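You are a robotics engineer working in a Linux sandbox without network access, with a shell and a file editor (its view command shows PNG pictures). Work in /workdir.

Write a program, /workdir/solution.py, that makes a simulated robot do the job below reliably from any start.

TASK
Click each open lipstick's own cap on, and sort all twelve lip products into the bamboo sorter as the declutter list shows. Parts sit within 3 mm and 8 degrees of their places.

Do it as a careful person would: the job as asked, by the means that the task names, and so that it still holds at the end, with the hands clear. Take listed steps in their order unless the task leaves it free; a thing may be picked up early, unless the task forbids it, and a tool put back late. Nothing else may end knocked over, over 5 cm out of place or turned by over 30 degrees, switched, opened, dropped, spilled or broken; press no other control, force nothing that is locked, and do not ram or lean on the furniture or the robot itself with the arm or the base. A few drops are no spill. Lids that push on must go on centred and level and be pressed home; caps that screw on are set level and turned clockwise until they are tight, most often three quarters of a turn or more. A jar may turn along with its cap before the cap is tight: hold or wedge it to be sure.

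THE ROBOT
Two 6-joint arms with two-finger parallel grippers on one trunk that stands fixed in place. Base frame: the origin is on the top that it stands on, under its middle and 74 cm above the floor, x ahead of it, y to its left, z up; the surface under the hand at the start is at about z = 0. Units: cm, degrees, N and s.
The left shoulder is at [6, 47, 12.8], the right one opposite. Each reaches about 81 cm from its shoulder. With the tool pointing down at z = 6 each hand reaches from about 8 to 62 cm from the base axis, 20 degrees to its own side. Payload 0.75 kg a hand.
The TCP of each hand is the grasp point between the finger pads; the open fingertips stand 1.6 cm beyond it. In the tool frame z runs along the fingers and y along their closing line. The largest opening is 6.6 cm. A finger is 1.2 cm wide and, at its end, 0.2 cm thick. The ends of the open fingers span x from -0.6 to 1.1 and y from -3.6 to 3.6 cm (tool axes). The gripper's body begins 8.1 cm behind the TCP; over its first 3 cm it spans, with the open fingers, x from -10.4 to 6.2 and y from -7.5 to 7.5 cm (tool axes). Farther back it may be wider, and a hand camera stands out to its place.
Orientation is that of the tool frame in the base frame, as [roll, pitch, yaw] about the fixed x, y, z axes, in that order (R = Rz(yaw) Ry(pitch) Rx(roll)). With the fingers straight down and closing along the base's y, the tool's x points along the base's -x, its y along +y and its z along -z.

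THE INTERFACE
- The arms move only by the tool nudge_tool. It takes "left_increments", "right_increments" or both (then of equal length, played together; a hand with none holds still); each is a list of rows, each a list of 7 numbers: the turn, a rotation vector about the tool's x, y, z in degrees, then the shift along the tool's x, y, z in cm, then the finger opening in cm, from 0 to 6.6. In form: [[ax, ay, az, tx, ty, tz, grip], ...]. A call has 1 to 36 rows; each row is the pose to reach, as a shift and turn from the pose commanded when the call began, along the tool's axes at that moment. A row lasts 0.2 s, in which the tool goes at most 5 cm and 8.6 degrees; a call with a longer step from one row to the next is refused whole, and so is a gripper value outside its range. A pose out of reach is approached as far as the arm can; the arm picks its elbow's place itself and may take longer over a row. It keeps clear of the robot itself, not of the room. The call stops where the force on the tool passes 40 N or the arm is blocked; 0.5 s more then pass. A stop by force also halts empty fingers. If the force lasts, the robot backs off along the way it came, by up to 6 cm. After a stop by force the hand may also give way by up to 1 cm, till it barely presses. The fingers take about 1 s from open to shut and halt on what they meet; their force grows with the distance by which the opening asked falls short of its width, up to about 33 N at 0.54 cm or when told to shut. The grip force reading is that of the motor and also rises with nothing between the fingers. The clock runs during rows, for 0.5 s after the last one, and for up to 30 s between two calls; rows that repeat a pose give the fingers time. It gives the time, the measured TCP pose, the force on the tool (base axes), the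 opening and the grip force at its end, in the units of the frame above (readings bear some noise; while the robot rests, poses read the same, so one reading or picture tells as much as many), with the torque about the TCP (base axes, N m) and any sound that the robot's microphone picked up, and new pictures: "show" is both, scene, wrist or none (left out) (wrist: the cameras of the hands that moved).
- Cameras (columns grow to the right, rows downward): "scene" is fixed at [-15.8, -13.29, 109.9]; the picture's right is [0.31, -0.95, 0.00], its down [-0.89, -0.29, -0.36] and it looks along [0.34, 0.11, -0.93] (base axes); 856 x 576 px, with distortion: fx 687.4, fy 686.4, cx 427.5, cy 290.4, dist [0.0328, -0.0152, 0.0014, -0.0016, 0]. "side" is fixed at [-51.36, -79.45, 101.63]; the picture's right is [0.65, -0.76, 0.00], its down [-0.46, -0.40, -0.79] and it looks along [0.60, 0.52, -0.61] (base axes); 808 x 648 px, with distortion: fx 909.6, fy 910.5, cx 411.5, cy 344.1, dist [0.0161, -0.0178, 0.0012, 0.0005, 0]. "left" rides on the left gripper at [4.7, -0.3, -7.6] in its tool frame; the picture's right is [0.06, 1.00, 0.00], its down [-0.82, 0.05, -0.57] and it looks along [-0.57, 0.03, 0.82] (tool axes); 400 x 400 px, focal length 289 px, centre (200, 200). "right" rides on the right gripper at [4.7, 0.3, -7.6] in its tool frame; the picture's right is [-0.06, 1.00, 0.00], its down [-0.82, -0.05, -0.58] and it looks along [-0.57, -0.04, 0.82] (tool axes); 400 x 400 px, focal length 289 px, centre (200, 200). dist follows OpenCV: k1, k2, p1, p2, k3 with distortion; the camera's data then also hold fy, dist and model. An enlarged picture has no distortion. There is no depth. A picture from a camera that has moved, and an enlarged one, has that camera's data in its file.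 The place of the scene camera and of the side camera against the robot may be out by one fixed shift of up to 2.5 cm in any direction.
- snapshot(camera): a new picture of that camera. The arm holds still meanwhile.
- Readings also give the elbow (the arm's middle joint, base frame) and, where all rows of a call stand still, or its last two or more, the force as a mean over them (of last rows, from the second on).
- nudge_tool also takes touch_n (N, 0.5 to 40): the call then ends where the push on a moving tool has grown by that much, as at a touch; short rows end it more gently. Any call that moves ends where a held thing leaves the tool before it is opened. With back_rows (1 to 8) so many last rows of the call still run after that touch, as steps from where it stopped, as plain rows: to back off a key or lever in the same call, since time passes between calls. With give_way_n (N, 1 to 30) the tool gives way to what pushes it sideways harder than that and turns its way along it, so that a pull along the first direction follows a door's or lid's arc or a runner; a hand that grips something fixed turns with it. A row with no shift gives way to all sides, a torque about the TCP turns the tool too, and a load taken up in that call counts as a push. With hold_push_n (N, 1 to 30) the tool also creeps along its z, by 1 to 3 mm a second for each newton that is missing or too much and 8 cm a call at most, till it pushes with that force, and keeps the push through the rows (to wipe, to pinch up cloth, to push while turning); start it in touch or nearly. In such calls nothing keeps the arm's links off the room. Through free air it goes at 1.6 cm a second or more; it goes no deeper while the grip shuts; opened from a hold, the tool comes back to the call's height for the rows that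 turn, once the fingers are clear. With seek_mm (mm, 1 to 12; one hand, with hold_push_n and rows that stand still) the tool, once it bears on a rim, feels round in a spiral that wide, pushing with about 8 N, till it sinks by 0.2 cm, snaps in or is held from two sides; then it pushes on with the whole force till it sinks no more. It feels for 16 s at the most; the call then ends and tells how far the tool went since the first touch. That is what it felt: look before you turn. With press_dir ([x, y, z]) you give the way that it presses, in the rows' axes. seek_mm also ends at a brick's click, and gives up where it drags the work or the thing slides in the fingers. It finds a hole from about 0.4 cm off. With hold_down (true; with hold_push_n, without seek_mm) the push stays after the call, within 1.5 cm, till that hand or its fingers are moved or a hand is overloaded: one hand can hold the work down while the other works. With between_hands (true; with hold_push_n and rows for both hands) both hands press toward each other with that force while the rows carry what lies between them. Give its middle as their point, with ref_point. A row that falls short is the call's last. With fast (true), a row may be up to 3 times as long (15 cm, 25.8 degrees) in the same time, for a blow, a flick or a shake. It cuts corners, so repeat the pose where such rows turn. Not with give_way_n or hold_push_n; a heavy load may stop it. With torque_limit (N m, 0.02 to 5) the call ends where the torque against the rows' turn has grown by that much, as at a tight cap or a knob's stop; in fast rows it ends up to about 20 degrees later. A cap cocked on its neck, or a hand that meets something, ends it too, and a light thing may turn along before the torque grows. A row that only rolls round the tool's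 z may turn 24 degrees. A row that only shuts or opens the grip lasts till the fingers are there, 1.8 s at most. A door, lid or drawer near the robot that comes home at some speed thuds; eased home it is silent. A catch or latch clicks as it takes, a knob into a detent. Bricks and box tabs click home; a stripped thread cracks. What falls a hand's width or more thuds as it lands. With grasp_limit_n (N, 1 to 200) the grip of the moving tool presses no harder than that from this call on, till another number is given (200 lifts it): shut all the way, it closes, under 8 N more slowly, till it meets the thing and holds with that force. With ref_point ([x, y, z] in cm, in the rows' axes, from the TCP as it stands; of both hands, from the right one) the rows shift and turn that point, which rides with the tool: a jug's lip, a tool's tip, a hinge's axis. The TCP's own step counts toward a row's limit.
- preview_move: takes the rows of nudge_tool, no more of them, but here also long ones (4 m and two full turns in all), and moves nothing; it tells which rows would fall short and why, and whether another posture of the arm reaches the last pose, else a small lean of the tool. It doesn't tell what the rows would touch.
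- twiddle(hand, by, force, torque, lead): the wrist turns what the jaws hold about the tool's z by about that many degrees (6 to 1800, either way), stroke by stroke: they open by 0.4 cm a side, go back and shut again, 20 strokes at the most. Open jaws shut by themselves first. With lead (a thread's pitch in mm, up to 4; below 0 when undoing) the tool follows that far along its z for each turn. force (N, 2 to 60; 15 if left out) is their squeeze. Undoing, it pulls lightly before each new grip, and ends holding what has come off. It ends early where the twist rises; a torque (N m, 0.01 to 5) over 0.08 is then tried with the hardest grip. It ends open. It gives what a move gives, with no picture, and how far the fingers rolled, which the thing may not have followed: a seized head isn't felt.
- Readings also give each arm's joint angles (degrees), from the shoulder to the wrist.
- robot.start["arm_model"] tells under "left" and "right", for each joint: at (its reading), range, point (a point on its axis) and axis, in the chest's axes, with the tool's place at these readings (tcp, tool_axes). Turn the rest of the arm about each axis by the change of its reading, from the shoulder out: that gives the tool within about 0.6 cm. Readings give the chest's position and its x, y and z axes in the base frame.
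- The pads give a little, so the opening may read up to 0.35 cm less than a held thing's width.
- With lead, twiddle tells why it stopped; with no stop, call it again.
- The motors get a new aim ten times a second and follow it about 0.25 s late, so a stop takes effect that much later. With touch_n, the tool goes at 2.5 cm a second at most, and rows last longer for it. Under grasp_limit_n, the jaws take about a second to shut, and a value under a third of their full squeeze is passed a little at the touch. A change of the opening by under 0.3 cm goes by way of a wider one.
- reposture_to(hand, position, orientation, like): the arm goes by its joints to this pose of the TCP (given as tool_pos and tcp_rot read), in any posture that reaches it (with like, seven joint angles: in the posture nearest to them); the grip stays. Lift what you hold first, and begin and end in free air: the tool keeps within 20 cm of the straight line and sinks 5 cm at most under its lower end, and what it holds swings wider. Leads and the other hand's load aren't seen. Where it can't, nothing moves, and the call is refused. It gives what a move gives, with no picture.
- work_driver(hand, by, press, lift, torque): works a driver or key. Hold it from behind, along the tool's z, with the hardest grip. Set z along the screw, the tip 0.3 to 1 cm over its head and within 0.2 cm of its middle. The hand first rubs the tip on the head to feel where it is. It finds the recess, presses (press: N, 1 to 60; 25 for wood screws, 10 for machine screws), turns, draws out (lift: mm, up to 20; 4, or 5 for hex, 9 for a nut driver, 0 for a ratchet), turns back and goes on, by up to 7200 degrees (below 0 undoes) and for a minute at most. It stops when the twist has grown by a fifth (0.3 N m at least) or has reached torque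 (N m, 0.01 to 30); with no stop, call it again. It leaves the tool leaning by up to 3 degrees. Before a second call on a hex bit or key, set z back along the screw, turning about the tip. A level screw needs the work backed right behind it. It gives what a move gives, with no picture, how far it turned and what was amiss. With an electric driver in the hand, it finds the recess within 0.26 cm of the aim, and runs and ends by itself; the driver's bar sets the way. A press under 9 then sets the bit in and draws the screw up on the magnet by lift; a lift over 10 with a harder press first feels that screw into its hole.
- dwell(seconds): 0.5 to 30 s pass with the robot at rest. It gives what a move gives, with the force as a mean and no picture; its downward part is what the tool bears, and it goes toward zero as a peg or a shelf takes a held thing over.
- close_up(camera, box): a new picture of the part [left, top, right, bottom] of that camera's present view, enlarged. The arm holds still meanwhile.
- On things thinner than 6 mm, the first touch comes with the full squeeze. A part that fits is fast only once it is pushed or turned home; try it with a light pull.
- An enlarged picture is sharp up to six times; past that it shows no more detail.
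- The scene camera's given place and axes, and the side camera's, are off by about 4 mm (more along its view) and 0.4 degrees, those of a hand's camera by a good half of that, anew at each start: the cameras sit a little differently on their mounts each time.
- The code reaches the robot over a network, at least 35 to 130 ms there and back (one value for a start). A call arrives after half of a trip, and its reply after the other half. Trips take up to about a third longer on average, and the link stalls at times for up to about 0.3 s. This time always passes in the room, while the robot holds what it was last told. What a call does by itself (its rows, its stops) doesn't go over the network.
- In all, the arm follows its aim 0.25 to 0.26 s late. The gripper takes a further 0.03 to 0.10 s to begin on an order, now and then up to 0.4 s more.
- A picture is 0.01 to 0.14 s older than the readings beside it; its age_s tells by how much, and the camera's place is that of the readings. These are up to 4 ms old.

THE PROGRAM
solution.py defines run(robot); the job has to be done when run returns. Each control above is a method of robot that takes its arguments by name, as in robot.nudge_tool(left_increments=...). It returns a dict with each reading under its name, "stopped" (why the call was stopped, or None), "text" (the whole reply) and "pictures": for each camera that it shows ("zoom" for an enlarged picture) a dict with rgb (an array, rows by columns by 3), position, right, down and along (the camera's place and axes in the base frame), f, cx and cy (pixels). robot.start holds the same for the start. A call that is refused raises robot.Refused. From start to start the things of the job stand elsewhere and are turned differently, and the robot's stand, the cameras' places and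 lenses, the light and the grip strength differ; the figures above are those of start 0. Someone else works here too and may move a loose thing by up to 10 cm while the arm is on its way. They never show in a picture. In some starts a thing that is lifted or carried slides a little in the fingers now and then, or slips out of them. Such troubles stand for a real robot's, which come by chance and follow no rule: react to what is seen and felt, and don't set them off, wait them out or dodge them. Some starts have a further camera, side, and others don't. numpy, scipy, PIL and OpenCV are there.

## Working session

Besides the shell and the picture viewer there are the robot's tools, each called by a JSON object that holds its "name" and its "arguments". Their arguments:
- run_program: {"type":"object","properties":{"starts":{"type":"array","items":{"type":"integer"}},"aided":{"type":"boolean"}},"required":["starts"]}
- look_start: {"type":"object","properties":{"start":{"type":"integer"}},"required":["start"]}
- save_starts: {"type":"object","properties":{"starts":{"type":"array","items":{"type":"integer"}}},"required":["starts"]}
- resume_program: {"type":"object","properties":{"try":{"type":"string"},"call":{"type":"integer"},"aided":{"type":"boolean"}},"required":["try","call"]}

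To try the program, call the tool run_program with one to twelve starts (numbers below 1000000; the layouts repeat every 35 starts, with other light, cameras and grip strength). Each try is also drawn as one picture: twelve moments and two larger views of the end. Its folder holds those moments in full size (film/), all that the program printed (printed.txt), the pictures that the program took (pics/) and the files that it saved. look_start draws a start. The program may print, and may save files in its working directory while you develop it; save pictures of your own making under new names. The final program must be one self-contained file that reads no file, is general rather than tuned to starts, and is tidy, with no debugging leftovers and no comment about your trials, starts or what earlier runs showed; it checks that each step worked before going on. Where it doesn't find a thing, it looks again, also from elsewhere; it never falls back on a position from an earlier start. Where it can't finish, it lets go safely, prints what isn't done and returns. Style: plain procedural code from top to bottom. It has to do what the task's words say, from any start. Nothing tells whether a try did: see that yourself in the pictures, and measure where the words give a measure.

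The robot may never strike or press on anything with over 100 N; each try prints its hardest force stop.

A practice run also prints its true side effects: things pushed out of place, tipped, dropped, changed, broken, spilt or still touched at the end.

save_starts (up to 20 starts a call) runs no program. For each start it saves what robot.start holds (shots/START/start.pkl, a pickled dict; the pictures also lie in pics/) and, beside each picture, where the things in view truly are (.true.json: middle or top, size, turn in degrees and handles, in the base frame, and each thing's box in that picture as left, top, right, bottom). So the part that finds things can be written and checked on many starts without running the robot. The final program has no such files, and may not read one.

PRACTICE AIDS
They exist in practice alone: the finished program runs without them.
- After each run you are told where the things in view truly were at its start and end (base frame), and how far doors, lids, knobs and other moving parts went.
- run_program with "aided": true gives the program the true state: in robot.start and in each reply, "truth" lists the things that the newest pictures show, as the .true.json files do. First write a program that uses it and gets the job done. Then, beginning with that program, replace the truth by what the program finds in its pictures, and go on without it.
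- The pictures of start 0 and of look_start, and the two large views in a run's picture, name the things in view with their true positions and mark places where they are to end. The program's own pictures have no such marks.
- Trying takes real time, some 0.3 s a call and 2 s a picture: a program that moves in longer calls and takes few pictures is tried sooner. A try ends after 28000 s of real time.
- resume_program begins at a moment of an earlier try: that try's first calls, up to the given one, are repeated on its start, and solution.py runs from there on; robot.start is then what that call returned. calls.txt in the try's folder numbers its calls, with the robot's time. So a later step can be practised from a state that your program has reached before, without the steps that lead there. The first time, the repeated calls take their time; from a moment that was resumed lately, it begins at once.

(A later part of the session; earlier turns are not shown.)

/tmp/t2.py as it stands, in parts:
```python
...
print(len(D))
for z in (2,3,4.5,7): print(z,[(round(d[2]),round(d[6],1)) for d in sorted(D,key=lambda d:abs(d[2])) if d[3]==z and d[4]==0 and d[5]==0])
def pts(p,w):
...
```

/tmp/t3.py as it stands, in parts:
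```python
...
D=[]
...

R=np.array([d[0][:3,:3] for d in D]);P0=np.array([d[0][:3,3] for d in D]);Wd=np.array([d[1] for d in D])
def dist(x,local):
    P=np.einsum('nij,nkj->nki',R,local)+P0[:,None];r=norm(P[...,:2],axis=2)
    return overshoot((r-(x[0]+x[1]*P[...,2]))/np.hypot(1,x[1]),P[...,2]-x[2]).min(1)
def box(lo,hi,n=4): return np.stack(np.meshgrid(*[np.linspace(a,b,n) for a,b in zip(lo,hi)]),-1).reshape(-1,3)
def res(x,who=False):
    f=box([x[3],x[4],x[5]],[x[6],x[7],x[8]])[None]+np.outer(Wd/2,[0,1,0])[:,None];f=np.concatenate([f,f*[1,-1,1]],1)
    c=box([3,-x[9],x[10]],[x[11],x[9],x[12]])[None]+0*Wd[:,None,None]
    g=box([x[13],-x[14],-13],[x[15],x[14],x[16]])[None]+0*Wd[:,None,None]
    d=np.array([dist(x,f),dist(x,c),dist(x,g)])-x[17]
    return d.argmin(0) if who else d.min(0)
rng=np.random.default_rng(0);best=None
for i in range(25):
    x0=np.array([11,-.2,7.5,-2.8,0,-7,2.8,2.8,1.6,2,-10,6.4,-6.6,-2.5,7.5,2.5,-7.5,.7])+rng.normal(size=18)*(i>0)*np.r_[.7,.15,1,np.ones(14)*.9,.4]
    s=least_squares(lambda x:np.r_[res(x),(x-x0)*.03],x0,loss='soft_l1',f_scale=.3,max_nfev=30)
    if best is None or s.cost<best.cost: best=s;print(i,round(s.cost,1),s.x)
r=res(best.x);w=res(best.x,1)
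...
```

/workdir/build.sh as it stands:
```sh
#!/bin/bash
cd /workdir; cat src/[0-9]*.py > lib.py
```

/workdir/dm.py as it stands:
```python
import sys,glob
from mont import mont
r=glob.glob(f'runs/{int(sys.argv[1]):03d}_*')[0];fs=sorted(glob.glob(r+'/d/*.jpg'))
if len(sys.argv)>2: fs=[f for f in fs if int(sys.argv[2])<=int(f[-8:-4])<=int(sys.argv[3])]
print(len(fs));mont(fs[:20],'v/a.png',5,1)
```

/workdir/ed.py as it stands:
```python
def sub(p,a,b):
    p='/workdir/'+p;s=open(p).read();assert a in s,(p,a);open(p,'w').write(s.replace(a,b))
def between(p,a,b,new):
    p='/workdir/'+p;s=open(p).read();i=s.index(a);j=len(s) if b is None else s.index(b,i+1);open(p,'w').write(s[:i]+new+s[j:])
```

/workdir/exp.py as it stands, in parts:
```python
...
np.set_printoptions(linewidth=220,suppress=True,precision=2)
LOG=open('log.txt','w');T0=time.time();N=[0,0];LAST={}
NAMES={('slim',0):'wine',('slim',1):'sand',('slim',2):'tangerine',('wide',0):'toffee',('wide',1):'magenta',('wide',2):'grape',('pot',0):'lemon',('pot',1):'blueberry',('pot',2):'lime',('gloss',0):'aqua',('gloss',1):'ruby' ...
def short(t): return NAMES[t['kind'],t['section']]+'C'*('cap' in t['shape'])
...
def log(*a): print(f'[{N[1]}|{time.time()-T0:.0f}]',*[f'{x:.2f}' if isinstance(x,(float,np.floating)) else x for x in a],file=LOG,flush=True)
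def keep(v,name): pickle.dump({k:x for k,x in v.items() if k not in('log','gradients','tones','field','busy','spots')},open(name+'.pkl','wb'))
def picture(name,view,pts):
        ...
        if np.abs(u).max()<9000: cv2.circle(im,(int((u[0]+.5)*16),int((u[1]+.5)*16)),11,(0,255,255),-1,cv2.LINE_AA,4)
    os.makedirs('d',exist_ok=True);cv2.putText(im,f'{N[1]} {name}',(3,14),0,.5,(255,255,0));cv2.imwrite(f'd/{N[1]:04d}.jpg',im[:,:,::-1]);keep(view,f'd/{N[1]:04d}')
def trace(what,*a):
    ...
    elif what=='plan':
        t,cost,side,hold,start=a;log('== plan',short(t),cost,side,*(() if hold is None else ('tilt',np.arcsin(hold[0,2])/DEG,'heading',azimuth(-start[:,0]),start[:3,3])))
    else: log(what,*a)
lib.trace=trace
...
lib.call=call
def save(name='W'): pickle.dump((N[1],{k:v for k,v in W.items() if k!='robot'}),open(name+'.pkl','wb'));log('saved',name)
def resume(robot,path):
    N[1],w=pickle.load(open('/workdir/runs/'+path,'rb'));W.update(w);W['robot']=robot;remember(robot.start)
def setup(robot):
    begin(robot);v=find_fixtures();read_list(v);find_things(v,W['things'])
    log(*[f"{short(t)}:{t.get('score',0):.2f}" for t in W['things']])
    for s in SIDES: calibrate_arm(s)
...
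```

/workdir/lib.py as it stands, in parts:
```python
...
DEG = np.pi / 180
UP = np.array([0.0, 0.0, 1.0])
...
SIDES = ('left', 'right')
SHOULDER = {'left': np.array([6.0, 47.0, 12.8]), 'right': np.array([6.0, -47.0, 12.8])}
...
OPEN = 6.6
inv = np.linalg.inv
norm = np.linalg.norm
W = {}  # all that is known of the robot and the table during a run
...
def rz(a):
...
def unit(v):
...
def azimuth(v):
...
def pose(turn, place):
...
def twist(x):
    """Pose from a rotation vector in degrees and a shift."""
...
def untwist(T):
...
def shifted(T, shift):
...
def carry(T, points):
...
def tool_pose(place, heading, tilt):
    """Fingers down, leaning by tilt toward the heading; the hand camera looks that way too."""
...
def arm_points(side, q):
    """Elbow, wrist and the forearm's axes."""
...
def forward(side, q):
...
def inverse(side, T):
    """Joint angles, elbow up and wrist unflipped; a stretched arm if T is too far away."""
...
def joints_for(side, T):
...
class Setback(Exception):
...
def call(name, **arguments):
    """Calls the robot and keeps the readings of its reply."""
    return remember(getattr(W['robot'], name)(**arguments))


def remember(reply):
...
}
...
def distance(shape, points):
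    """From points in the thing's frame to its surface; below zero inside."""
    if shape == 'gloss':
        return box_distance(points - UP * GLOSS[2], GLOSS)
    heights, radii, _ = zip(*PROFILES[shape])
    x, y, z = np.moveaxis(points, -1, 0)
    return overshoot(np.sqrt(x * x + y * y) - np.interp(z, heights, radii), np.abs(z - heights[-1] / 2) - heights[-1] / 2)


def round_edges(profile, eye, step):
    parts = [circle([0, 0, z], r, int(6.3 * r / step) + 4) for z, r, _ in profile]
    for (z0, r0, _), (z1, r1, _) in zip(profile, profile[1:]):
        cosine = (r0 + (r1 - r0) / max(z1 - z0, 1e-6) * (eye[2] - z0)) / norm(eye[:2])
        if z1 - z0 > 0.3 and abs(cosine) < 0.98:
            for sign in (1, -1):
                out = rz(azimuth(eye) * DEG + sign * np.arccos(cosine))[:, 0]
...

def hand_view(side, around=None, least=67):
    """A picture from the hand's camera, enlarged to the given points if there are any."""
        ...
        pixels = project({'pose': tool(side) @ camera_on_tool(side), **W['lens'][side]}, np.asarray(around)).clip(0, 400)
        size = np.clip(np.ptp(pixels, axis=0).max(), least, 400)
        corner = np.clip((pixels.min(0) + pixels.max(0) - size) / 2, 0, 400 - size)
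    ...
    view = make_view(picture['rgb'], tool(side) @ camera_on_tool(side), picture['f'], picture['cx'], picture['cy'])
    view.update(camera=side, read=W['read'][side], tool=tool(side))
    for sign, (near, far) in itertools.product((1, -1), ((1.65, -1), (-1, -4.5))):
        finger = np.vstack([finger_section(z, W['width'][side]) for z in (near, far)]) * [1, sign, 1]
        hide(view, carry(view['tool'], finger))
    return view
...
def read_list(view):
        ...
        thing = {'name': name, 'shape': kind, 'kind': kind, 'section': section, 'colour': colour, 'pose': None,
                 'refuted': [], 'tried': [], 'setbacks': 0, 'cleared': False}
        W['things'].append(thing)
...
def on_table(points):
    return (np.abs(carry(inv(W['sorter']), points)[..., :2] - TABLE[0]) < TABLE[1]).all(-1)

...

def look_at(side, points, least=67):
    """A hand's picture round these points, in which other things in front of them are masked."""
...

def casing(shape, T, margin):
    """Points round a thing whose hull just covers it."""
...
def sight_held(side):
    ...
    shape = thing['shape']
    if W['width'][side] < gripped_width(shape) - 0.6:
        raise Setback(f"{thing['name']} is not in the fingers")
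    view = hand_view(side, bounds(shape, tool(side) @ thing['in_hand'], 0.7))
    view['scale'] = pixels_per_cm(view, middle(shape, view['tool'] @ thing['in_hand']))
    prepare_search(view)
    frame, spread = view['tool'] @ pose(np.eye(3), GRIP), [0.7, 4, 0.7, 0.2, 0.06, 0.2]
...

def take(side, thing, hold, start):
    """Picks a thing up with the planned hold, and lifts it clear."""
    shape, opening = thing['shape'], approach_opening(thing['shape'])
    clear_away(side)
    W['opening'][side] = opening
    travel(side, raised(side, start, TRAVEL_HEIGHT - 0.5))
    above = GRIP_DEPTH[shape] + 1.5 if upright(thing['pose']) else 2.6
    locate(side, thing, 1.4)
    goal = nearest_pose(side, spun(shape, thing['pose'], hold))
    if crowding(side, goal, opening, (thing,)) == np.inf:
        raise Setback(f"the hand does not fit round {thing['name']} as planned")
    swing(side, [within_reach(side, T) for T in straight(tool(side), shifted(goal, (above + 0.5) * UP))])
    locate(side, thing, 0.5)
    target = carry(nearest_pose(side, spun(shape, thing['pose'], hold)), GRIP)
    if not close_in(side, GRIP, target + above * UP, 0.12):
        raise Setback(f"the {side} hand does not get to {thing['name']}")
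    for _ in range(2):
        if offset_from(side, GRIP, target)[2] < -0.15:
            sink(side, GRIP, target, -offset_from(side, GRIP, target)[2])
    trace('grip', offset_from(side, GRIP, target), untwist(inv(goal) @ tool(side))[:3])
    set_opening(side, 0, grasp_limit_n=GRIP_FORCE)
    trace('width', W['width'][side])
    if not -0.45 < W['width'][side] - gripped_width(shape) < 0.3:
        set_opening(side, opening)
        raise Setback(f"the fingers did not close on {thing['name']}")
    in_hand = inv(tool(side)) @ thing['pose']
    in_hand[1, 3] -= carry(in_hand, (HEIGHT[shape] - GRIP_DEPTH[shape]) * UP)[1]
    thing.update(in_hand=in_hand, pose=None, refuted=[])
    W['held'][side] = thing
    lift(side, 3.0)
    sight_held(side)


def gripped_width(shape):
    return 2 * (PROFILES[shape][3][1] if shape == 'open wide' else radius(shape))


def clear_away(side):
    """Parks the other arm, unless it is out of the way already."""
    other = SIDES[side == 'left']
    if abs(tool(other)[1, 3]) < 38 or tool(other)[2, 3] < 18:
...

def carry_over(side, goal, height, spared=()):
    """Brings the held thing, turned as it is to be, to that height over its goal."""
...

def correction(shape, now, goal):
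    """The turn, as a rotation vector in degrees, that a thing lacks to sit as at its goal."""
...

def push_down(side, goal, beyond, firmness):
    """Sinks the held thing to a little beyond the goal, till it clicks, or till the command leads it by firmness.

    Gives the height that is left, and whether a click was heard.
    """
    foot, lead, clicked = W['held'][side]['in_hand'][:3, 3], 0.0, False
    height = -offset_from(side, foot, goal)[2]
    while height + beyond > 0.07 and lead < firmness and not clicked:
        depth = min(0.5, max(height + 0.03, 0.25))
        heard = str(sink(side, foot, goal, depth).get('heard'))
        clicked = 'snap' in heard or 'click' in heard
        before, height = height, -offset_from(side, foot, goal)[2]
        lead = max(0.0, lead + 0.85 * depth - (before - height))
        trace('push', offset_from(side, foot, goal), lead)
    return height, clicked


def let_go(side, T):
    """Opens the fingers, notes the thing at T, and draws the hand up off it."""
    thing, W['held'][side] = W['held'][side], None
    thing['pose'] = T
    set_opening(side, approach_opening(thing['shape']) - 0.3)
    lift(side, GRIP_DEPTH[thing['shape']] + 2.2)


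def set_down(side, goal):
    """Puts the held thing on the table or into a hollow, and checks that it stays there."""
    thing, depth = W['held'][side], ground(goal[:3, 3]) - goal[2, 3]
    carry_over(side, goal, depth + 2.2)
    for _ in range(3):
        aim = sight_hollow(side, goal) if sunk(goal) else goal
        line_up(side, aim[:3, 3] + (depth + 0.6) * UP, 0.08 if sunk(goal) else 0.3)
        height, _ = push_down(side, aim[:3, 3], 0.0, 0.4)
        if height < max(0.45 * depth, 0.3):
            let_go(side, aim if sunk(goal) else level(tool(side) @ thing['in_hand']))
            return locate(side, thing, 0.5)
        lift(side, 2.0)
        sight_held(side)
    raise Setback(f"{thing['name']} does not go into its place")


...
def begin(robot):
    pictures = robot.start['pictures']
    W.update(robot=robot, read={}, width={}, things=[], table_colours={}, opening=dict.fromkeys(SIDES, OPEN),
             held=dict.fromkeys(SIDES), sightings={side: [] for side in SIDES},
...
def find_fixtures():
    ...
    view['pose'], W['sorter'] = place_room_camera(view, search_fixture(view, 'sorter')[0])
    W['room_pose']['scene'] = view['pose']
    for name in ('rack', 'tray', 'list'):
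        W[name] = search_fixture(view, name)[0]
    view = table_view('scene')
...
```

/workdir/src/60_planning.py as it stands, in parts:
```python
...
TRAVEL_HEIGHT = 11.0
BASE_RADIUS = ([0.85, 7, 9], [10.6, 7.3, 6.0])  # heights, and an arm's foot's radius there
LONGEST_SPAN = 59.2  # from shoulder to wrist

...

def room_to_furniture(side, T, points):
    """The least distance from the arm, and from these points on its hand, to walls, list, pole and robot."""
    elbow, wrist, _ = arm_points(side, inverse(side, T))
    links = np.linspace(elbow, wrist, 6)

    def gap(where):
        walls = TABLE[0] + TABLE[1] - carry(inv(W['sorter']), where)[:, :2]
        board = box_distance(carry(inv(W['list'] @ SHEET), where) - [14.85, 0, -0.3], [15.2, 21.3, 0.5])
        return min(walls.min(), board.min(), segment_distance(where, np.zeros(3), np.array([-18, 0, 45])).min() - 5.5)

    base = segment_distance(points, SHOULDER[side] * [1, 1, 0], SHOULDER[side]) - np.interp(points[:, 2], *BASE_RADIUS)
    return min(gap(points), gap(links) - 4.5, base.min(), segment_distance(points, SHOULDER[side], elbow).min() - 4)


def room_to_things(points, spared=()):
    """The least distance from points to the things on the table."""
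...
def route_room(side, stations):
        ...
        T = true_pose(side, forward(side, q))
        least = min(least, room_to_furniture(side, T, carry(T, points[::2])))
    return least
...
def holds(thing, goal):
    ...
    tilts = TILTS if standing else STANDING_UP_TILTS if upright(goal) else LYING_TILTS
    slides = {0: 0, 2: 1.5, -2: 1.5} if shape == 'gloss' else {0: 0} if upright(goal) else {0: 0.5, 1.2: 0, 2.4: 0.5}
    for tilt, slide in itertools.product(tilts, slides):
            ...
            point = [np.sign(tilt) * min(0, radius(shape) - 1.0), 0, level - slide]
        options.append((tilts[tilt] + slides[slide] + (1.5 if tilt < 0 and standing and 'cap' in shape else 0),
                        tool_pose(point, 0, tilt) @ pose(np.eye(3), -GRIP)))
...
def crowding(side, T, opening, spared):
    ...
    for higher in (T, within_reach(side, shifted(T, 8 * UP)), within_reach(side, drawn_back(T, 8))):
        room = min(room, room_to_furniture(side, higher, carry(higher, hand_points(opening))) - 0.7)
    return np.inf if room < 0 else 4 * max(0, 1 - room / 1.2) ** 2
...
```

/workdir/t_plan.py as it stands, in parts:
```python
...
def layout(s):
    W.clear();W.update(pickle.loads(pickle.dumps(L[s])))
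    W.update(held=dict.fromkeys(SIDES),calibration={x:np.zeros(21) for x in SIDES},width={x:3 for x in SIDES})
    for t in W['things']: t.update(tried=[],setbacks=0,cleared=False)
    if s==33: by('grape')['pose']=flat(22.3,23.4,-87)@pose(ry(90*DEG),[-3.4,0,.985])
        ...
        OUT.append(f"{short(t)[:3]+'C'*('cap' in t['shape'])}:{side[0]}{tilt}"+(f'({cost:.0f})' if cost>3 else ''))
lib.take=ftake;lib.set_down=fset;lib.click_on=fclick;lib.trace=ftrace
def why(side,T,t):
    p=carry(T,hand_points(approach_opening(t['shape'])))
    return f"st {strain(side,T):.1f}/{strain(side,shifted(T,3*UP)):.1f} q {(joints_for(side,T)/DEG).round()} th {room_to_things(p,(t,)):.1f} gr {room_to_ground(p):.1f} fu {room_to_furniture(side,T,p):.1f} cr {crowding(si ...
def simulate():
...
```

```bash
cd /workdir; python3 - <<'E'
s=open('/tmp/t2.py').read();s=s[:s.index('for z in (2,3')]
s+='''
PP=[carry(d[0],hand_points(round(d[1],1))) for d in D];nb=len(HAND_BODY)
A=np.array([rz(a*DEG)[:2,0] for a in range(0,360,45)])
for name,rad in (('round',lambda P:norm(P[:,:2],axis=1)),('oct',lambda P:(P[:,:2]@A.T).max(1))):
  RR=[rad(P) for P in PP]
  def res(x,who=False):
    ds=[overshoot(r-x[0]-x[3]*P[:,2],P[:,2]-x[1])-x[2] for r,P in zip(RR,PP)]
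    return np.array([d.argmin()-(len(d)-nb) if who else d.min() for d in ds])
  s=least_squares(res,[10.5,7.5,1,0],loss='soft_l1',f_scale=.3,bounds=([5,3,0,-.5],[14,12,4,.05]));r=res(s.x);w=res(s.x,1)
  print(name,s.x,'finger',(w<0).sum(),np.percentile(r[w<0],[2,10,50,90,98]),'body',np.percentile(r[w>=0],[2,10,50,90,98]))
for i in np.argsort(-r)[:12]: print(round(r[i],1),np.array(D[i][1:]),HAND_BODY[w[i]] if w[i]>=0 else 'finger')
'''
open('/tmp/t3.py','w').write(s)
E
OMP_NUM_THREADS=1 timeout 500 python3 /tmp/t3.py
```

```text
431
round [10.95  8.39  0.    0.05] finger 345 [-0.9  -0.55  0.08  0.45  0.87] body [-0.92 -0.61 -0.26  0.2   0.27]
oct [10.55  8.43  0.    0.05] finger 346 [-0.97 -0.61  0.05  0.55  0.97] body [-0.82 -0.6  -0.24  0.17  0.26]
1.3 [ 2.6  -9.07  9.   37.    0.   15.1 ] finger
1.3 [ 2.6   8.21  9.   37.    0.   15.  ] finger
1.2 [  4.8  -95.03   9.    37.     0.    14.6 ] finger
1.1 [ 2.6  55.53  9.   37.    0.   14.6 ] finger
1.1 [  4.8  -80.11   9.    37.     0.    14.6 ] finger
1.0 [  4.8  -60.05   9.    37.   -10.85  14.8 ] finger
1.0 [ 2.6  -2.57  9.   37.   18.15 14.5 ] finger
1.0 [  4.8   22.31   4.5  -37.     0.    13.4 ] finger
0.9 [  2.6   44.64   4.5  -24.     0.    13.1 ] finger
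0.8 [  2.6   43.18   7.   -37.    34.42  14.  ] finger
0.8 [  2.6   -9.45   9.    37.   -25.27  14.8 ] finger
0.7 [   4.8   -43.35    4.5    12.   -106.33   16.8 ] finger
```

```bash
cd /workdir; python3 - <<'E'
s=open('/tmp/t2.py').read();s=s[:s.index('for z in (2,3')]
s+='''
R=np.array([d[0][:3,:3] for d in D]);P0=np.array([d[0][:3,3] for d in D]);Wd=np.array([d[1] for d in D])
def dist(x,local):
    P=np.einsum('nij,nkj->nki',R,local)+P0[:,None];r=norm(P[...,:2],axis=2)
    return overshoot(r-x[0],P[...,2]-x[1]).min(1)
def box(lo,hi,n=3): return np.stack(np.meshgrid(*[np.linspace(a,b,k) for a,b,k in zip(lo,hi,(3,3,12))]),-1).reshape(-1,3)
def res(x,who=False):
    t=np.linspace(0,1,14)[:,None,None];lo=np.array([[x[3],0,1.6],[x[4],0,1.6],[x[3],x[5],1.6],[x[4],x[5],1.6]]);hi=np.array([[x[6],0,x[9]],[x[7],0,x[9]],[x[6],x[8],x[9]],[x[7],x[8],x[9]]])
    f=(lo*(1-t)+hi*t).reshape(-1,3)[None]+np.outer(Wd/2,[0,1,0])[:,None];f=np.concatenate([f,f*[1,-1,1]],1)
    d=np.array([dist(x,f),dist(x,HAND_BODY[None]+0*Wd[:,None,None])-x[10]])-x[2]
    return d.argmin(0) if who else d.min(0)
x0=np.array([10.5,8,.5,-.3,1,.3,-3,2.8,2.8,-6,0])
s=least_squares(lambda x:np.r_[res(x),(x-x0)*.03],x0,loss='soft_l1',f_scale=.3,max_nfev=30);print(s.x)
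r=res(s.x);w=res(s.x,1)
for k in range(2): print(k,(w==k).sum(),np.percentile(r[w==k],[2,10,50,90,98]) if (w==k).any() else '')
'''
open('/tmp/t3.py','w').write(s)
E
OMP_NUM_THREADS=1 timeout 500 python3 /tmp/t3.py
```

```text
431
[13.81 10.92 -2.27 -1.96  0.7   0.07 -1.17  2.79  2.78 -6.05 -0.51]
0 362 [-0.88 -0.58  0.02  0.44  0.77]
1 69 [-0.69 -0.43 -0.02  0.31  0.51]
```

```bash
cd /workdir; python3 - <<'E'
from ed import *
p='src/60_planning.py'
between(p,"def room_to_furniture(","def room_to_things(",'''def room_to_furniture(side, T, points):
    """The least distance from the arm, and from these points on its hand at T, to walls, list, pole and robot."""
    q = joints_for(side, T)
    elbow, wrist, _ = arm_points(side, inverse(side, T))
    where = np.vstack([carry(T, points), np.linspace(elbow, wrist, 6)])
    walls = (TABLE[0] + TABLE[1] - carry(inv(W['sorter']), where)[:, :2]).min(1)
    board = box_distance(carry(inv(W['list'] @ SHEET), where) - [14.85, 0, -0.3], [15.2, 21.3, 0.5])
    gaps = np.min([walls, board, segment_distance(where, np.zeros(3), np.array([-18, 0, 45])) - 5.5], 0)
    x, y, z = (carry(forward(side, q), points) - SHOULDER[side] * [1, 1, 0]).T  # the robot keeps clear of itself as it reads
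    return min(gaps[:-6].min(), gaps[-6:].min() - 4.5, overshoot(np.hypot(x, y) - ARM_FOOT[0], z - ARM_FOOT[1]).min(),
               segment_distance(where[:-6], SHOULDER[side], elbow).min() - 4)


''')
sub(p,"BASE_RADIUS = ([0.85, 7, 9], [10.6, 7.3, 6.0])  # heights, and an arm's foot's radius there\n","ARM_FOOT = (10.0, 7.6)  # radius and height\n")
sub(p,"room_to_furniture(side, T, carry(T, points[::2]))","room_to_furniture(side, T, points[::2])")
sub(p,"room_to_furniture(side, higher, carry(higher, hand_points(opening)))","room_to_furniture(side, higher, hand_points(opening))")
between(p,"    slides = {0: 0, 2: 1.5","        options.append(",'''    if shape == 'gloss':
        shifts = {(0, 0): 0, (2, 0): 1.5, (-2, 0): 1.5, (0, 0.25): 2.0, (3.3, 0): 4.0, (-3.3, 0): 4.0}
    elif standing:
        shifts = {(0, 0): 0, (0.4, 0): 2.5}
    else:
        shifts = {(0, 0): 0} if upright(goal) else {(0, 0): 0.5, (0, -1.2): 0, (0, -2.4): 0.5}
    for tilt, (across, up) in itertools.product(tilts, shifts):
        point = np.array([across, 0, HEIGHT[shape] - GRIP_DEPTH[shape] + up])
        if standing:
            point[2] += 0.6 * (np.cos(tilt * DEG) + abs(np.sin(tilt * DEG)) - 1)  # the fingertips stay as low
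        else:
            point[0] = np.sign(tilt) * min(0, radius(shape) - 1.0)
''')
sub(p,"tilts[tilt] + slides[slide] +","tilts[tilt] + shifts[across, up] +")
E
./build.sh; sed -i 's/room_to_furniture(side,T,p)/room_to_furniture(side,T,hand_points(approach_opening(t["shape"])))/' t_plan.py; sed -i 's/t\["shape"\])))/t['"'"'shape'"'"'])))/' t_plan.py; cat > /tmp/t1.py <<'E'
import sys; sys.path.insert(0,'/workdir')
from t_plan import *
for s in range(35):
    layout(s);things=W['things'];o=[]
    for t in things:
        side='left' if t['pose'][1,3]>0 else 'right';r=norm(t['pose'][:2,3]-SHOULDER[side][:2])
        if r>19 or lying(t): continue
        W['things']=[t];b=(np.inf,None)
        for c,h in holds(t,np.eye(4)):
            if c<b[0]: b=cheapest(b,(c+best_pose(side,spun(t['shape'],t['pose'],h),approach_opening(t['shape']),(t,),3)[0],h))
        o.append(f"{short(t)} r{r:.1f} c{b[0]:.1f}"+('' if b[1] is None else f" t{np.arcsin(b[1][0,2])/DEG:.0f}"))
    if o: print(s,' | '.join(o))
E
OMP_NUM_THREADS=1 python3 /tmp/t1.py
```

```text
0 magentaC r16.1 c1.5 t12
1 wineC r18.5 c0.0 t0
2 magenta r17.8 c0.1 t0 | blueberry r17.4 c0.1 t0
4 wineC r15.2 c0.3 t0 | toffeeC r18.4 c0.0 t0 | magenta r18.2 c0.0 t0
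5 grape r14.3 c0.4 t0
6 blueberry r17.7 c0.1 t0 | grapeC r17.7 c0.1 t0
7 blueberry r14.9 c0.4 t0
8 aqua r17.5 c0.1 t0 | grape r13.6 c3.0 t-24 | amber r14.5 c1.9 t0
9 lemon r13.6 c1.0 t-12 | sandC r18.4 c0.0 t0
10 aqua r13.0 cinf | magenta r15.4 c3.8 t30
11 toffeeC r15.8 c0.2 t0 | lemon r14.3 c0.4 t0 | sandC r16.0 c0.2 t0 | ruby r15.9 c0.7 t0
12 lemon r12.4 c1.9 t-12
13 sandC r14.4 c3.4 t30
14 ruby r18.0 c0.2 t0
15 sandC r16.4 c2.4 t22 | blueberry r15.7 c0.2 t0
16 ruby r13.2 c4.6 t-24 | grapeC r17.9 c0.0 t0
17 aqua r16.9 c0.4 t0
18 magenta r14.9 c0.4 t0
19 aqua r17.5 c0.2 t0 | sandC r17.9 c0.0 t0 | grapeC r18.4 c0.0 t0
20 grape r18.6 c2.0 t22 | grapeC r14.4 c2.4 t22
21 toffee r12.1 c1.6 t-12 | tangerineC r17.8 c1.0 t12 | grapeC r13.2 c2.6 t-12
22 ruby r17.7 c0.1 t0 | lime r16.9 c0.1 t0
24 aqua r16.5 c0.6 t0
25 ruby r18.1 c0.3 t0 | grapeC r18.4 c0.0 t0
26 wineC r17.1 c0.1 t0 | aqua r13.6 c2.2 t0 | magenta r18.8 c0.0 t0 | grapeC r18.7 c1.1 t12
27 magenta r17.1 c1.0 t-12 | tangerineC r17.8 c1.1 t12
28 toffee r18.1 c0.0 t0
29 sandC r17.9 c0.0 t0 | grape r16.8 c0.1 t0
30 tangerineC r18.7 c1.9 t22
31 blueberry r16.7 c0.1 t0
32 aqua r18.2 c0.3 t0 | grapeC r18.5 c0.0 t0
33 toffee r16.7 c1.1 t-12 | aqua r16.5 c0.4 t0
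```

```bash
cd /workdir; python3 - <<'E'
from ed import *
p='src/70_handling.py'
between(p,"def look_at(","def casing(",'''def look_at(side, points=None):
    """A hand's picture, round these points if there are any, in which what the hand holds is masked."""
    view, held = hand_view(side, points), W['held'][side]
    if held:
        hide(view, casing(held['shape'], view['tool'] @ held['in_hand'], 0.08))
    return view


''')
sub(p,"""    if W['width'][side] < gripped_width(shape) - 0.6:
        raise""","""    if not gripping(side):
        raise""")
sub(p,"""    view['scale'] = pixels_per_cm(view, middle(shape, view['tool'] @ thing['in_hand']))
""","")
between(p,"def take(","def carry_over(",'''def take(side, thing, hold, start):
    """Picks a thing up with the planned hold, and lifts it clear."""
    shape, opening = thing['shape'], approach_opening(thing['shape'])
    W['opening'][side] = opening
    travel(side, within_reach(side, drawn_back(start, TRAVEL_HEIGHT + 1 - start[2, 3])))
    above = GRIP_DEPTH[shape] + 1.5 if upright(thing['pose']) else 2.6
    locate(side, thing, 1.4)
    goal = nearest_pose(side, spun(shape, thing['pose'], hold))
    if crowding(side, goal, opening - 0.2, (thing,)) == np.inf:
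        raise Setback(f"the hand does not fit round {thing['name']} as planned")
    swing(side, [within_reach(side, T) for T in straight(tool(side), shifted(goal, (above + 0.5) * UP))])
    locate(side, thing, 0.5)
    target = carry(nearest_pose(side, spun(shape, thing['pose'], hold)), GRIP)
    if not close_in(side, GRIP, target + above * UP, 0.12):
        raise Setback(f"the {side} hand does not get to {thing['name']}")
    for _ in range(2):
        if offset_from(side, GRIP, target)[2] < -0.15:
            sink(side, GRIP, target, -offset_from(side, GRIP, target)[2])
    trace('grip', offset_from(side, GRIP, target), untwist(inv(goal) @ tool(side))[:3])
    if norm(offset_from(side, GRIP, target)) > 0.45:
        raise Setback(f"the {side} hand does not get down to {thing['name']}")
    set_opening(side, 0, grasp_limit_n=GRIP_FORCE)
    trace('width', W['width'][side])
    in_hand = inv(tool(side)) @ thing['pose']
    if not -0.45 < W['width'][side] - gripped_width(shape, in_hand) < 0.3:
        set_opening(side, opening)
        raise Setback(f"the fingers did not close on {thing['name']}")
    in_hand[1, 3] -= carry(in_hand, carry(inv(in_hand), GRIP) * [shape == 'gloss', 0, 1])[1]  # the fingers centre it
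    thing.update(in_hand=in_hand, pose=None, refuted=[], fumbles=0)
    W['held'][side] = thing
    lift(side, 3.0)
    sight_held(side)


def gripped_width(shape, in_hand):
    if shape == 'gloss':
        return 2 * radius(shape)
    heights, radii, _ = zip(*PROFILES[shape])
    return 2 * np.interp(carry(inv(in_hand), GRIP)[2] - 0.6, heights, radii)


def gripping(side):
    return W['width'][side] > 0.6


''')
between(p,"def carry_over(","def correction(",'''def carry_over(side, goal, height, spared=(), ahead=0.0):
    """Brings the held thing, turned as it is to be, to that height over its goal, or so far ahead of there."""
    thing = W['held'][side]
    cost, T = best_release(side, thing, inv(thing['in_hand']), goal, spared)
    if cost == np.inf:
        raise Setback(f"{thing['name']} cannot be brought to its place as it is held")
    offset = height * UP - ahead * unit(T[:3, 0] * [1, 1, 0])
    travel(side, within_reach(side, shifted(T, offset)))
    for _ in range(3):
        sight_held(side)
        now = tool(side) @ thing['in_hand']
        turn = correction(thing['shape'], now, goal)
        trace('askew', turn)
        if norm(turn) < (0.8 if thing['shape'] == 'gloss' else 1.5):
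            break
        T = within_reach(side, pose(twist([*turn, 0, 0, 0])[:3, :3] @ now[:3, :3], goal[:3, 3] + offset) @ inv(thing['in_hand']))
        top = within_reach(side, shifted(T, 1.5 * UP))
        swing(side, [*straight(tool(side), top), top, *straight(top, T, 0.7)])


''')
between(p,"def push_down(",None,'''def push_down(side, goal, beyond, firmness):
    """Sinks the held thing to a little beyond the goal, till it clicks, or till the command leads it by firmness.

    Gives the height that is left.
    """
    foot, lead, clicks = W['held'][side]['in_hand'][:3, 3], 0.0, W['clicks']
    height = -offset_from(side, foot, goal)[2]
    while height + beyond > 0.07 and lead < firmness and W['clicks'] == clicks:
        depth = min(0.5, max(height + 0.03, 0.25))
        sink(side, foot, goal, depth)
        before, height = height, -offset_from(side, foot, goal)[2]
        lead = max(0.0, lead + 0.85 * depth - (before - height))
        trace('push', offset_from(side, foot, goal), lead)
    return height


def let_go(side, T):
    """Opens the fingers, notes the thing at T, and draws the hand up off it."""
    thing, W['held'][side] = W['held'][side], None
    thing['pose'] = T
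    set_opening(side, approach_opening(thing['shape']) - 0.3)
    clear = drawn_back(tool(side), min(GRIP_DEPTH[thing['shape']], 2.5) + 2.2)
    swing(side, [within_reach(side, T) for T in straight(tool(side), clear, 0.8)])


def set_down(side, goal):
    """Puts the held thing on the table or into a hollow, and checks that it stays there."""
    thing, depth = W['held'][side], max(0, ground(goal[:3, 3]) - goal[2, 3])
    carry_over(side, goal, depth + 2.2)
    for _ in range(3):
        aim = sight_hollow(side, goal) if sunk(goal) else goal
        line_up(side, aim[:3, 3] + (depth + 0.6) * UP, 0.08 if sunk(goal) else 0.3)
        if push_down(side, aim[:3, 3], 0.0, 0.4) < max(0.45 * depth, 0.35):
            let_go(side, aim)
            return locate(side, thing, 0.5 if sunk(goal) else 0.9)
        lift(side, 2.0)
        sight_held(side)
    raise Setback(f"{thing['name']} does not go into its place")


def click_on(side, lipstick):
    """Puts the held cap over its lipstick and presses it home."""
    cap, length = lipstick['cap'], HEIGHT[lipstick['shape']] - CAP_SEAT[lipstick['shape']]
    ahead = max(0, 12 * cap['in_hand'][0, 2])  # a cap held leaning toward the camera hides what is right under it
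    for _ in range(3):
        carry_over(side, cap_seat(lipstick), length + 2.2, (lipstick,), ahead)
        locate(side, lipstick, 1.2)
        line_up(side, carry(cap_seat(lipstick), (length + 0.6) * UP), 0.07)
        if ahead < 1:
            locate(side, lipstick, 0.3)
        if norm(offset_from(side, cap['in_hand'][:3, 3], cap_seat(lipstick)[:3, 3])[:2]) > 0.12:
            line_up(side, carry(cap_seat(lipstick), (length + 0.6) * UP), 0.07)
        clicks = W['clicks']
        height = push_down(side, cap_seat(lipstick)[:3, 3], 0.5, 0.7)
        if W['clicks'] > clicks and height < 0.8:
            push_down(side, cap_seat(lipstick)[:3, 3], 0.1, 0.1)
            drift = offset_from(side, cap['in_hand'][:3, 3], cap_seat(lipstick)[:3, 3])
            lipstick.update(pose=shifted(lipstick['pose'], -drift * [0.5, 0.5, 0]), shape=lipstick['kind'])
            W['things'] = [thing for thing in W['things'] if thing is not cap]
            let_go(side, None)
            return locate(side, lipstick, 0.5)
        lift(side, length + 2.0 - height)
    raise Setback(f"{cap['name']} does not click on")


def put_away(side):
    """Lowers whatever the hand holds onto a free part of the table till it touches, and lets go."""
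    thing = W['held'][side]
    foot = inv(thing['in_hand'])
    releases = (best_release(side, thing, foot, place, ()) for place in standing_places(thing) + lying_places(thing))
    T = next((T for cost, T in releases if cost < np.inf and not sunk(T @ thing['in_hand'])), None)
    if T is None:
        spot = free_spots(thing, tucked(side, 0, 25)[:2, 3], 4.0)[0]
        T = tool_pose(spot + 2 * UP, azimuth(spot - SHOULDER[side]), 0)
    travel(side, within_reach(side, shifted(T, 4 * UP)))
    push_down(side, (T @ thing['in_hand'])[:3, 3], 0.0, 0.3)
    let_go(side, None)


def do_step(place, lipstick, thing):
    """Takes a thing, unless it is in hand already, and brings it to its place or onto its lipstick."""
    if place is None:
        return put_away(holder(thing))
    plan = plan_move(thing, place, (lipstick,) if lipstick else ())
    trace('plan', thing, *plan, place)
    _, side, hold, start = plan
    try:
        park(SIDES[side == 'left'])
        if hold is not None:
            take(side, thing, hold, start)
        if lipstick:
            click_on(side, lipstick)
        else:
            set_down(side, place)
    except Setback:
        thing['setbacks'] += 1
        thing['fumbles'] += 1
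        thing['tried'] += [] if hold is None else [(side, hold)]
        raise
''')
sub('src/55_finding.py',"'setbacks': 0, ","'setbacks': 0, 'fumbles': 0, ")
p='src/20_motion.py'
sub(p,'''    return remember(getattr(W['robot'], name)(**arguments))
''','''    reply = remember(getattr(W['robot'], name)(**arguments))
    W['clicks'] += any(sound in str(reply.get('heard')) for sound in ('snap', 'click'))
    return reply
''')
p='src/50_calibration.py'
sub(p,"def hand_view(side, around=None, least=67):","def hand_view(side, around=None):")
sub(p,".max(), least, 400)",".max(), 67, 400)")
sub(p,"""    view.update(camera=side, read=W['read'][side], tool=tool(side))
""","""    view.update(camera=side, read=W['read'][side], tool=tool(side))
    if around is not None:
        view['scale'] = pixels_per_cm(view, np.mean(around, 0))
""")
sub('src/55_finding.py',"carry(inv(W['sorter']), points)[..., :2] - TABLE[0]","carry(inv(W['table']), points)[..., :2] - TABLE[0]")
sub('src/60_planning.py',"carry(inv(W['sorter']), where)","carry(inv(W['table']), where)")
p='src/80_job.py'
sub(p,"W.update(robot=robot, read={}, width={}, things=[],","W.update(robot=robot, read={}, width={}, things=[], clicks=0,")
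sub(p,"""    W['room_pose']['scene'] = view['pose']
    for name in ('rack', 'tray', 'list'):
        W[name] = fit_fixture""","""    W['room_pose']['scene'], W['table'] = view['pose'], W['sorter']
    for name in ('rack', 'tray', 'list'):
        W[name] = fit_fixture""")
s=open(p).read()+'''

def missing():
    return [thing for thing in W['things'] if not known(thing)]


def search_with_hands():
    """Looks for missing things with the hands' cameras, from above all parts of the table."""
    for side, (bearing, reach) in itertools.product(SIDES, ((10, 24), (45, 24), (85, 24), (85, 40), (50, 42), (15, 42))):
        bearing *= -1 if side == 'left' else 1
        T = tool_pose(tucked(side, bearing, reach, 21)[:3, 3], bearing, -12)
        if missing() and strain(side, T) < np.inf and crowding(side, T, OPEN, ()) < np.inf:
            park(SIDES[side == 'left'])
            W['opening'][side] = 0 if W['held'][side] else OPEN
            travel(side, T)
            find_things(look_at(side), missing())
            trace('found', side, bearing, reach)


def survey():
    """Checks that everything is where it is thought to be, and finds what is not."""
    for side in SIDES:
        park(side)
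    view = table_view('scene')
    for name in FIXTURES:
        T, share = fit_fixture(view, name, W[name], 6)
        W[name] = T if share > 0.5 else max((T, share + 0.1), search_fixture(view, name), key=lambda fit: fit[1])[0]
        trace('fixture', name, share, W[name][:2, 3])
    prepare_search(view)
    nearby = np.array([[x, y, 0] for x in (-0.2, 0, 0.2) for y in (-0.2, 0, 0.2)])
    for thing in W['things']:
        if thing['pose'] is not None:
            thing['score'] = likeness(view, thing, thing['pose'], nearby).max()
            if thing['score'] < 0.8 * FAINT:
                thing['pose'] = None
    trace('checked', view)
    if missing():
        find_things(view, missing())
        trace('found', 'scene')
        search_with_hands()


def regroup():
    """After a setback: makes sure of what each hand holds."""
    for side in SIDES:
        anchor(side)
        if W['held'][side] and not gripping(side):
            W['held'][side] = None
        if W['held'][side]:
            lift(side, max(0.5, TRAVEL_HEIGHT - carry(tool(side), loaded_hand(side))[:, 2].min()))
            try:
                sight_held(side)
            except Setback:
                put_away(side)
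        else:
            set_opening(side, max(W['opening'][side], W['width'][side] + 0.6))


def set_up():
    view = find_fixtures()
    read_list(view)
    find_things(view, W['things'])
    trace('found', 'scene')
    for side in SIDES:
        calibrate_arm(side)
    search_with_hands()


def work():
    """Takes step after step, till a fresh look at the table shows nothing more that can be done."""
    upset = surveyed = False
    for _ in range(60):
        try:
            if upset:
                regroup()
                survey()
                upset, surveyed = False, True
            trace('step')
            place, lipstick, thing = choose_step()
            if thing:
                surveyed = False
                do_step(place, lipstick, thing)
            elif surveyed:
                return
            else:
                upset = True
        except (Setback, W['robot'].Refused) as setback:
            print('Setback:', setback)
            trace('setback', setback)
            upset = True


def finish():
    """Lets go of anything still held, draws both hands back and tells what is not done."""
    for side in SIDES:
        try:
            if W['held'][side]:
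                put_away(side)
            park(side)
        except (Setback, W['robot'].Refused) as setback:
            print(f'The {side} hand is not clear:', setback)
    undone = [thing for thing in W['things'] if 'cap' not in thing['shape'] and not is_sorted(thing)]
    for thing in undone:
        print('Not done:', thing['name'], 'is not', 'sorted' if thing['shape'] == thing['kind'] else 'capped and not sorted')
    if W['things'] and not undone:
        print('All six caps are on and all twelve products are in the sorter.')


def run(robot):
    begin(robot)
    set_up()
    work()
    finish()
'''
open(p,'w').write(s)
p='exp.py'
sub(p,"t,cost,side,hold,start=a;log(","t,cost,side,hold,start,place=a;log(")
sub(p,"np.arcsin(hold[0,2])/DEG,'heading',azimuth(-start[:,0]),start[:3,3])))","np.arctan2(hold[0,2],-hold[2,2])/DEG,'heading',azimuth(-start[:,0]),start[:3,3])),'->',place[:3,3])")
sub(p,"    else: log(what,*a)","""    elif what in('found','checked'):
        if what=='checked': cv2.imwrite(f'd/survey{N[1]:04d}.jpg',a[0]['rgb'][:,:,::-1]);keep(a[0],f'd/survey{N[1]:04d}');a=()
        log(what,*a,*[f"{short(t)}:{t.get('score',0)*100:.0f}"+('held' if holder(t) else 'NONE' if t['pose'] is None else '' if upright(t['pose']) else 'L') for t in W['things']])
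    elif what=='step': save(f's{N[1]}')
    else: log(what,*a)""")
sub(p,"os.makedirs('d',exist_ok=True);cv2.putText","cv2.putText")
sub(p,"LOG=open(","os.makedirs('d',exist_ok=True);LOG=open(")
sub(p,";log('saved',name)","")
sub(p,"W['robot']=robot;remember(robot.start)","""W['robot']=robot;remember(robot.start)
    W.setdefault('table',W['sorter']);W.setdefault('clicks',0)
    for t in W['things']:
        for k,v in dict(tried=[],setbacks=0,fumbles=0,cleared=False).items(): t.setdefault(k,v)""")
sub('t_plan.py',"W.update(held=","W.update(table=W['sorter'],held=")
sub('t_plan.py',"setbacks=0,","setbacks=0,fumbles=0,")
sub('t_plan.py',"lib.take=ftake;","lib.park=lambda s:0;lib.take=ftake;")
E
./build.sh; cat > solution.py <<'E'
import sys; sys.path.insert(0,'/workdir')
from exp import *
def run(robot):
    resume(robot,'018_start0/grape.pkl')
    for i in range(7):
        save(f's{N[1]}');do_step(*choose_step())
    save(f's{N[1]}')
E
python3 -m pyflakes lib.py 2>&1 | head; OMP_NUM_THREADS=1 python3 t_plan.py 1 20
```

```text
python3.13: No module named pyflakes
1 6s 21 tan:l30 LEFT []
20 10s 19 graC:l22(3) aqu:r22(5) tan:l30(4) LEFT []
```

{"name": "resume_program", "arguments": {"try": "018_start0", "call": 137}}

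```text
start 0: the program crashed; ended at 367 s after 83 calls; force stops 0; side effects: slim tangerine cap is still touched; picture: runs/024_start0/film.png
truly, at the start (base frame, cm): slim wine lipstick middle [35.6, 28.4, 4.8], turned -90.0 degrees; slim sand lipstick middle [35.6, 37.6, 4.8], turned -90.0 degrees; slim tangerine lipstick middle [30.4, 33.0, 4.8], turned -90.0 degrees; toffee lipstick middle [17.7, 10.8, 3.4], turned 48.0 degrees; magenta lipstick middle [13.7, 2.3, 3.4], turned -98.0 degrees; grape lipstick middle [52.8, 23.8, 3.4], turned -66.0 degrees; lemon balm pot middle [47.5, -47.5, 1.2], turned -102.0 degrees; blueberry balm pot middle [36.7, -41.9, 1.6], turned -96.0 degrees; lime balm pot middle [18.4, -27.7, 1.2], turned 84.0 degrees; square aqua gloss middle [32.2, -28.2, 1.3], turned 148.0 degrees; square ruby gloss middle [43.3, -34.8, 0.9], turned -92.0 degrees; square amber gloss middle [16.5, -18.1, 0.9], turned -110.0 degrees; slim wine lipstick cap middle [31.2, 41.8, 2.1], turned -115.0 degrees; slim sand lipstick cap middle [20.9, 25.2, 2.1], turned -24.0 degrees; slim tangerine lipstick cap middle [41.6, 9.5, 2.1], turned -146.0 degrees; toffee lipstick cap middle [14.8, 19.7, 1.9], turned -140.0 degrees
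truly, at the end (base frame, cm): slim wine lipstick middle [35.6, 28.4, 4.8], turned -90.0 degrees; slim sand lipstick middle [35.6, 37.6, 4.8], turned -90.0 degrees; slim tangerine lipstick middle [30.4, 33.0, 4.8], turned -90.0 degrees; toffee lipstick middle [17.7, 10.8, 3.4], turned 47.0 degrees; magenta lipstick middle [13.7, 2.2, 3.4], turned -98.0 degrees; grape lipstick middle [52.8, 23.9, 3.4], turned -67.0 degrees; lemon balm pot middle [47.5, -47.5, 1.2], turned -102.0 degrees; blueberry balm pot middle [36.7, -41.9, 1.6], turned -96.0 degrees; lime balm pot middle [18.4, -27.7, 1.2], turned 84.0 degrees; square aqua gloss middle [32.2, -28.2, 1.3], turned 148.0 degrees; square ruby gloss middle [43.3, -34.8, 0.9], turned -92.0 degrees; square amber gloss middle [16.5, -18.1, 0.9], turned -110.0 degrees; slim wine lipstick cap middle [35.6, 28.4, 7.4], turned -140.0 degrees; slim sand lipstick cap middle [35.6, 37.6, 7.4], turned -37.0 degrees; slim tangerine lipstick cap middle [30.5, 33.0, 11.8], turned -109.0 degrees; toffee lipstick cap middle [17.7, 10.8, 5.4], turned -141.0 degrees
Traceback (most recent call last):
  File "solution.py", line 6, in run
    save(f's{N[1]}');do_step(*choose_step())
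                     ~~~~~~~^^^^^^^^^^^^^^^^
  File "/workdir/lib.py", line 1715, in do_step
    click_on(side, lipstick)
    ~~~~~~~~^^^^^^^^^^^^^^^^
  File "/workdir/lib.py", line 1673, in click_on
    locate(side, lipstick, 0.3)
    ~~~~~~^^^^^^^^^^^^^^^^^^^^^
  File "/workdir/lib.py", line 1483, in locate
    raise Setback(f"{thing['name']} is not where it was")
lib.Setback: the GIVE AWAY slim lipstick is not where it was
```

```bash
cd /workdir; grep -v push runs/024_start0/log.txt; python3 dm.py 24 150 230
```

```text
[137|180] == plan wineC 0.17 left tilt 0.00 heading -12.00 [31.53 41.73  4.3 ] -> [35.65 28.45  5.28]
[140|190] locate wineC 0.88 0.68 [31.15 41.9  -0.  ] moved [-0.04  0.1  -0.  ]
[142|193] locate wineC 0.85 0.68 [31.17 41.89 -0.  ] moved [ 0.03 -0.02 -0.  ]
[144|197] grip [-0.06  0.04  0.01] [0.01 0.32 0.11]
[145|199] width 1.33
[147|202] held wineC 0.85 0.92 change [-0.09 -0.43 -0.01 -0.01  0.01  0.12]
[149|210] held wineC 0.76 0.91 change [ 0.16 -0.04 -0.05  0.    0.   -0.01]
[149|210] askew [-0.07 -0.44  0.  ]
[150|211] locate wine 0.68 0.66 [35.64 28.41  0.7 ] moved [-0.01 -0.04  0.  ]
[153|218] held wineC 0.78 0.92 change [-0.02 -0.12 -0.01  0.   -0.   -0.  ]
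[153|218] lined up [-0.07 -0.02  0.05]
[154|219] locate wine 0.52 0.73 [35.62 28.43  0.7 ] moved [-0.01  0.02  0.  ]
[164|233] !! nudge_tool None snap
[167|238] locate wine 0.78 0.75 [35.64 28.42  0.7 ] moved [-0.05  0.01 -0.  ]
[167|239] == plan magentaC 1.56 left tilt 12.00 heading -156.00 [20.85 41.02  4.06] -> [13.7   2.32  3.6 ]
[169|247] locate magentaC 0.86 0.72 [20.94 41.24 -0.  ] moved [-0.03  0.16 -0.  ]
[171|250] locate magentaC 0.87 0.73 [20.94 41.24 -0.  ] moved [-0.  0. -0.]
[173|253] grip [-0.04  0.04 -0.12] [ 0.13 -0.4  -0.15]
[174|255] width 1.89
[176|258] held magentaC 0.85 0.72 change [ 0.25  0.15 -0.08 -0.01  0.01  0.07]
[178|271] held magentaC 0.78 0.72 change [ 0.14  2.26 -0.02 -0.13  0.01  0.19]
[178|271] askew [-2.79 -0.29  0.  ]
[180|276] held magentaC 0.74 0.72 change [ 0.05 -0.02 -0.03  0.    0.01  0.  ]
[180|276] askew [-0.42 -0.38  0.  ]
[181|277] locate magenta 0.73 0.80 [13.58  2.24  0.  ] moved [-0.12 -0.08  0.  ]
[185|287] held magentaC 0.79 0.80 change [ 0.08  1.13 -0.03  0.05 -0.01 -0.09]
[188|295] held magentaC 0.75 0.75 change [-0.12 -1.06  0.03 -0.04  0.    0.07]
[190|300] held magentaC 0.80 0.71 change [ 0.12 -0.05 -0.04  0.    0.   -0.01]
[190|300] lined up [-0.01  0.04  0.09]
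[191|301] locate magenta 0.60 0.70 [13.59  2.22  0.  ] moved [ 0.01 -0.01  0.  ]
[200|313] !! nudge_tool None snap
[203|319] locate magenta 0.83 0.74 [13.67  2.16 -0.  ] moved [ 0.06 -0.06 -0.  ]
[203|319] == plan tangerineC 0.26 left tilt 0.00 heading -60.00 [41.77  9.23  4.3 ] -> [30.45 33.05  5.28]
[205|324] locate tangerineC 0.89 0.81 [41.6   9.43  0.  ] moved [ 0.   -0.11  0.  ]
[207|326] locate tangerineC 0.92 0.74 [41.58  9.39 -0.  ] moved [-0.02 -0.04 -0.  ]
[210|333] grip [-0.07  0.14 -0.02] [ 0.21  0.57 -0.21]
[211|335] width 1.32
[213|338] held tangerineC 0.96 0.93 change [-0.29 -0.66 -0.    0.11 -0.   -0.16]
[215|349] held tangerineC 0.76 0.93 change [ 0.08 -0.12 -0.01  0.01  0.   -0.02]
[215|349] askew [ 0.22 -0.29  0.  ]
[216|350] locate tangerine 0.77 0.62 [30.42 33.07  0.7 ] moved [-0.02  0.02  0.  ]
[219|357] held tangerineC 0.75 0.97 change [-0.02 -0.09 -0.   -0.    0.    0.  ]
[219|357] lined up [-0.02 -0.05 -0.04]
[220|358] locate tangerine 0.07 0.69 [30.42 33.08  0.7 ] moved [-0.    0.01  0.  ]
22
```

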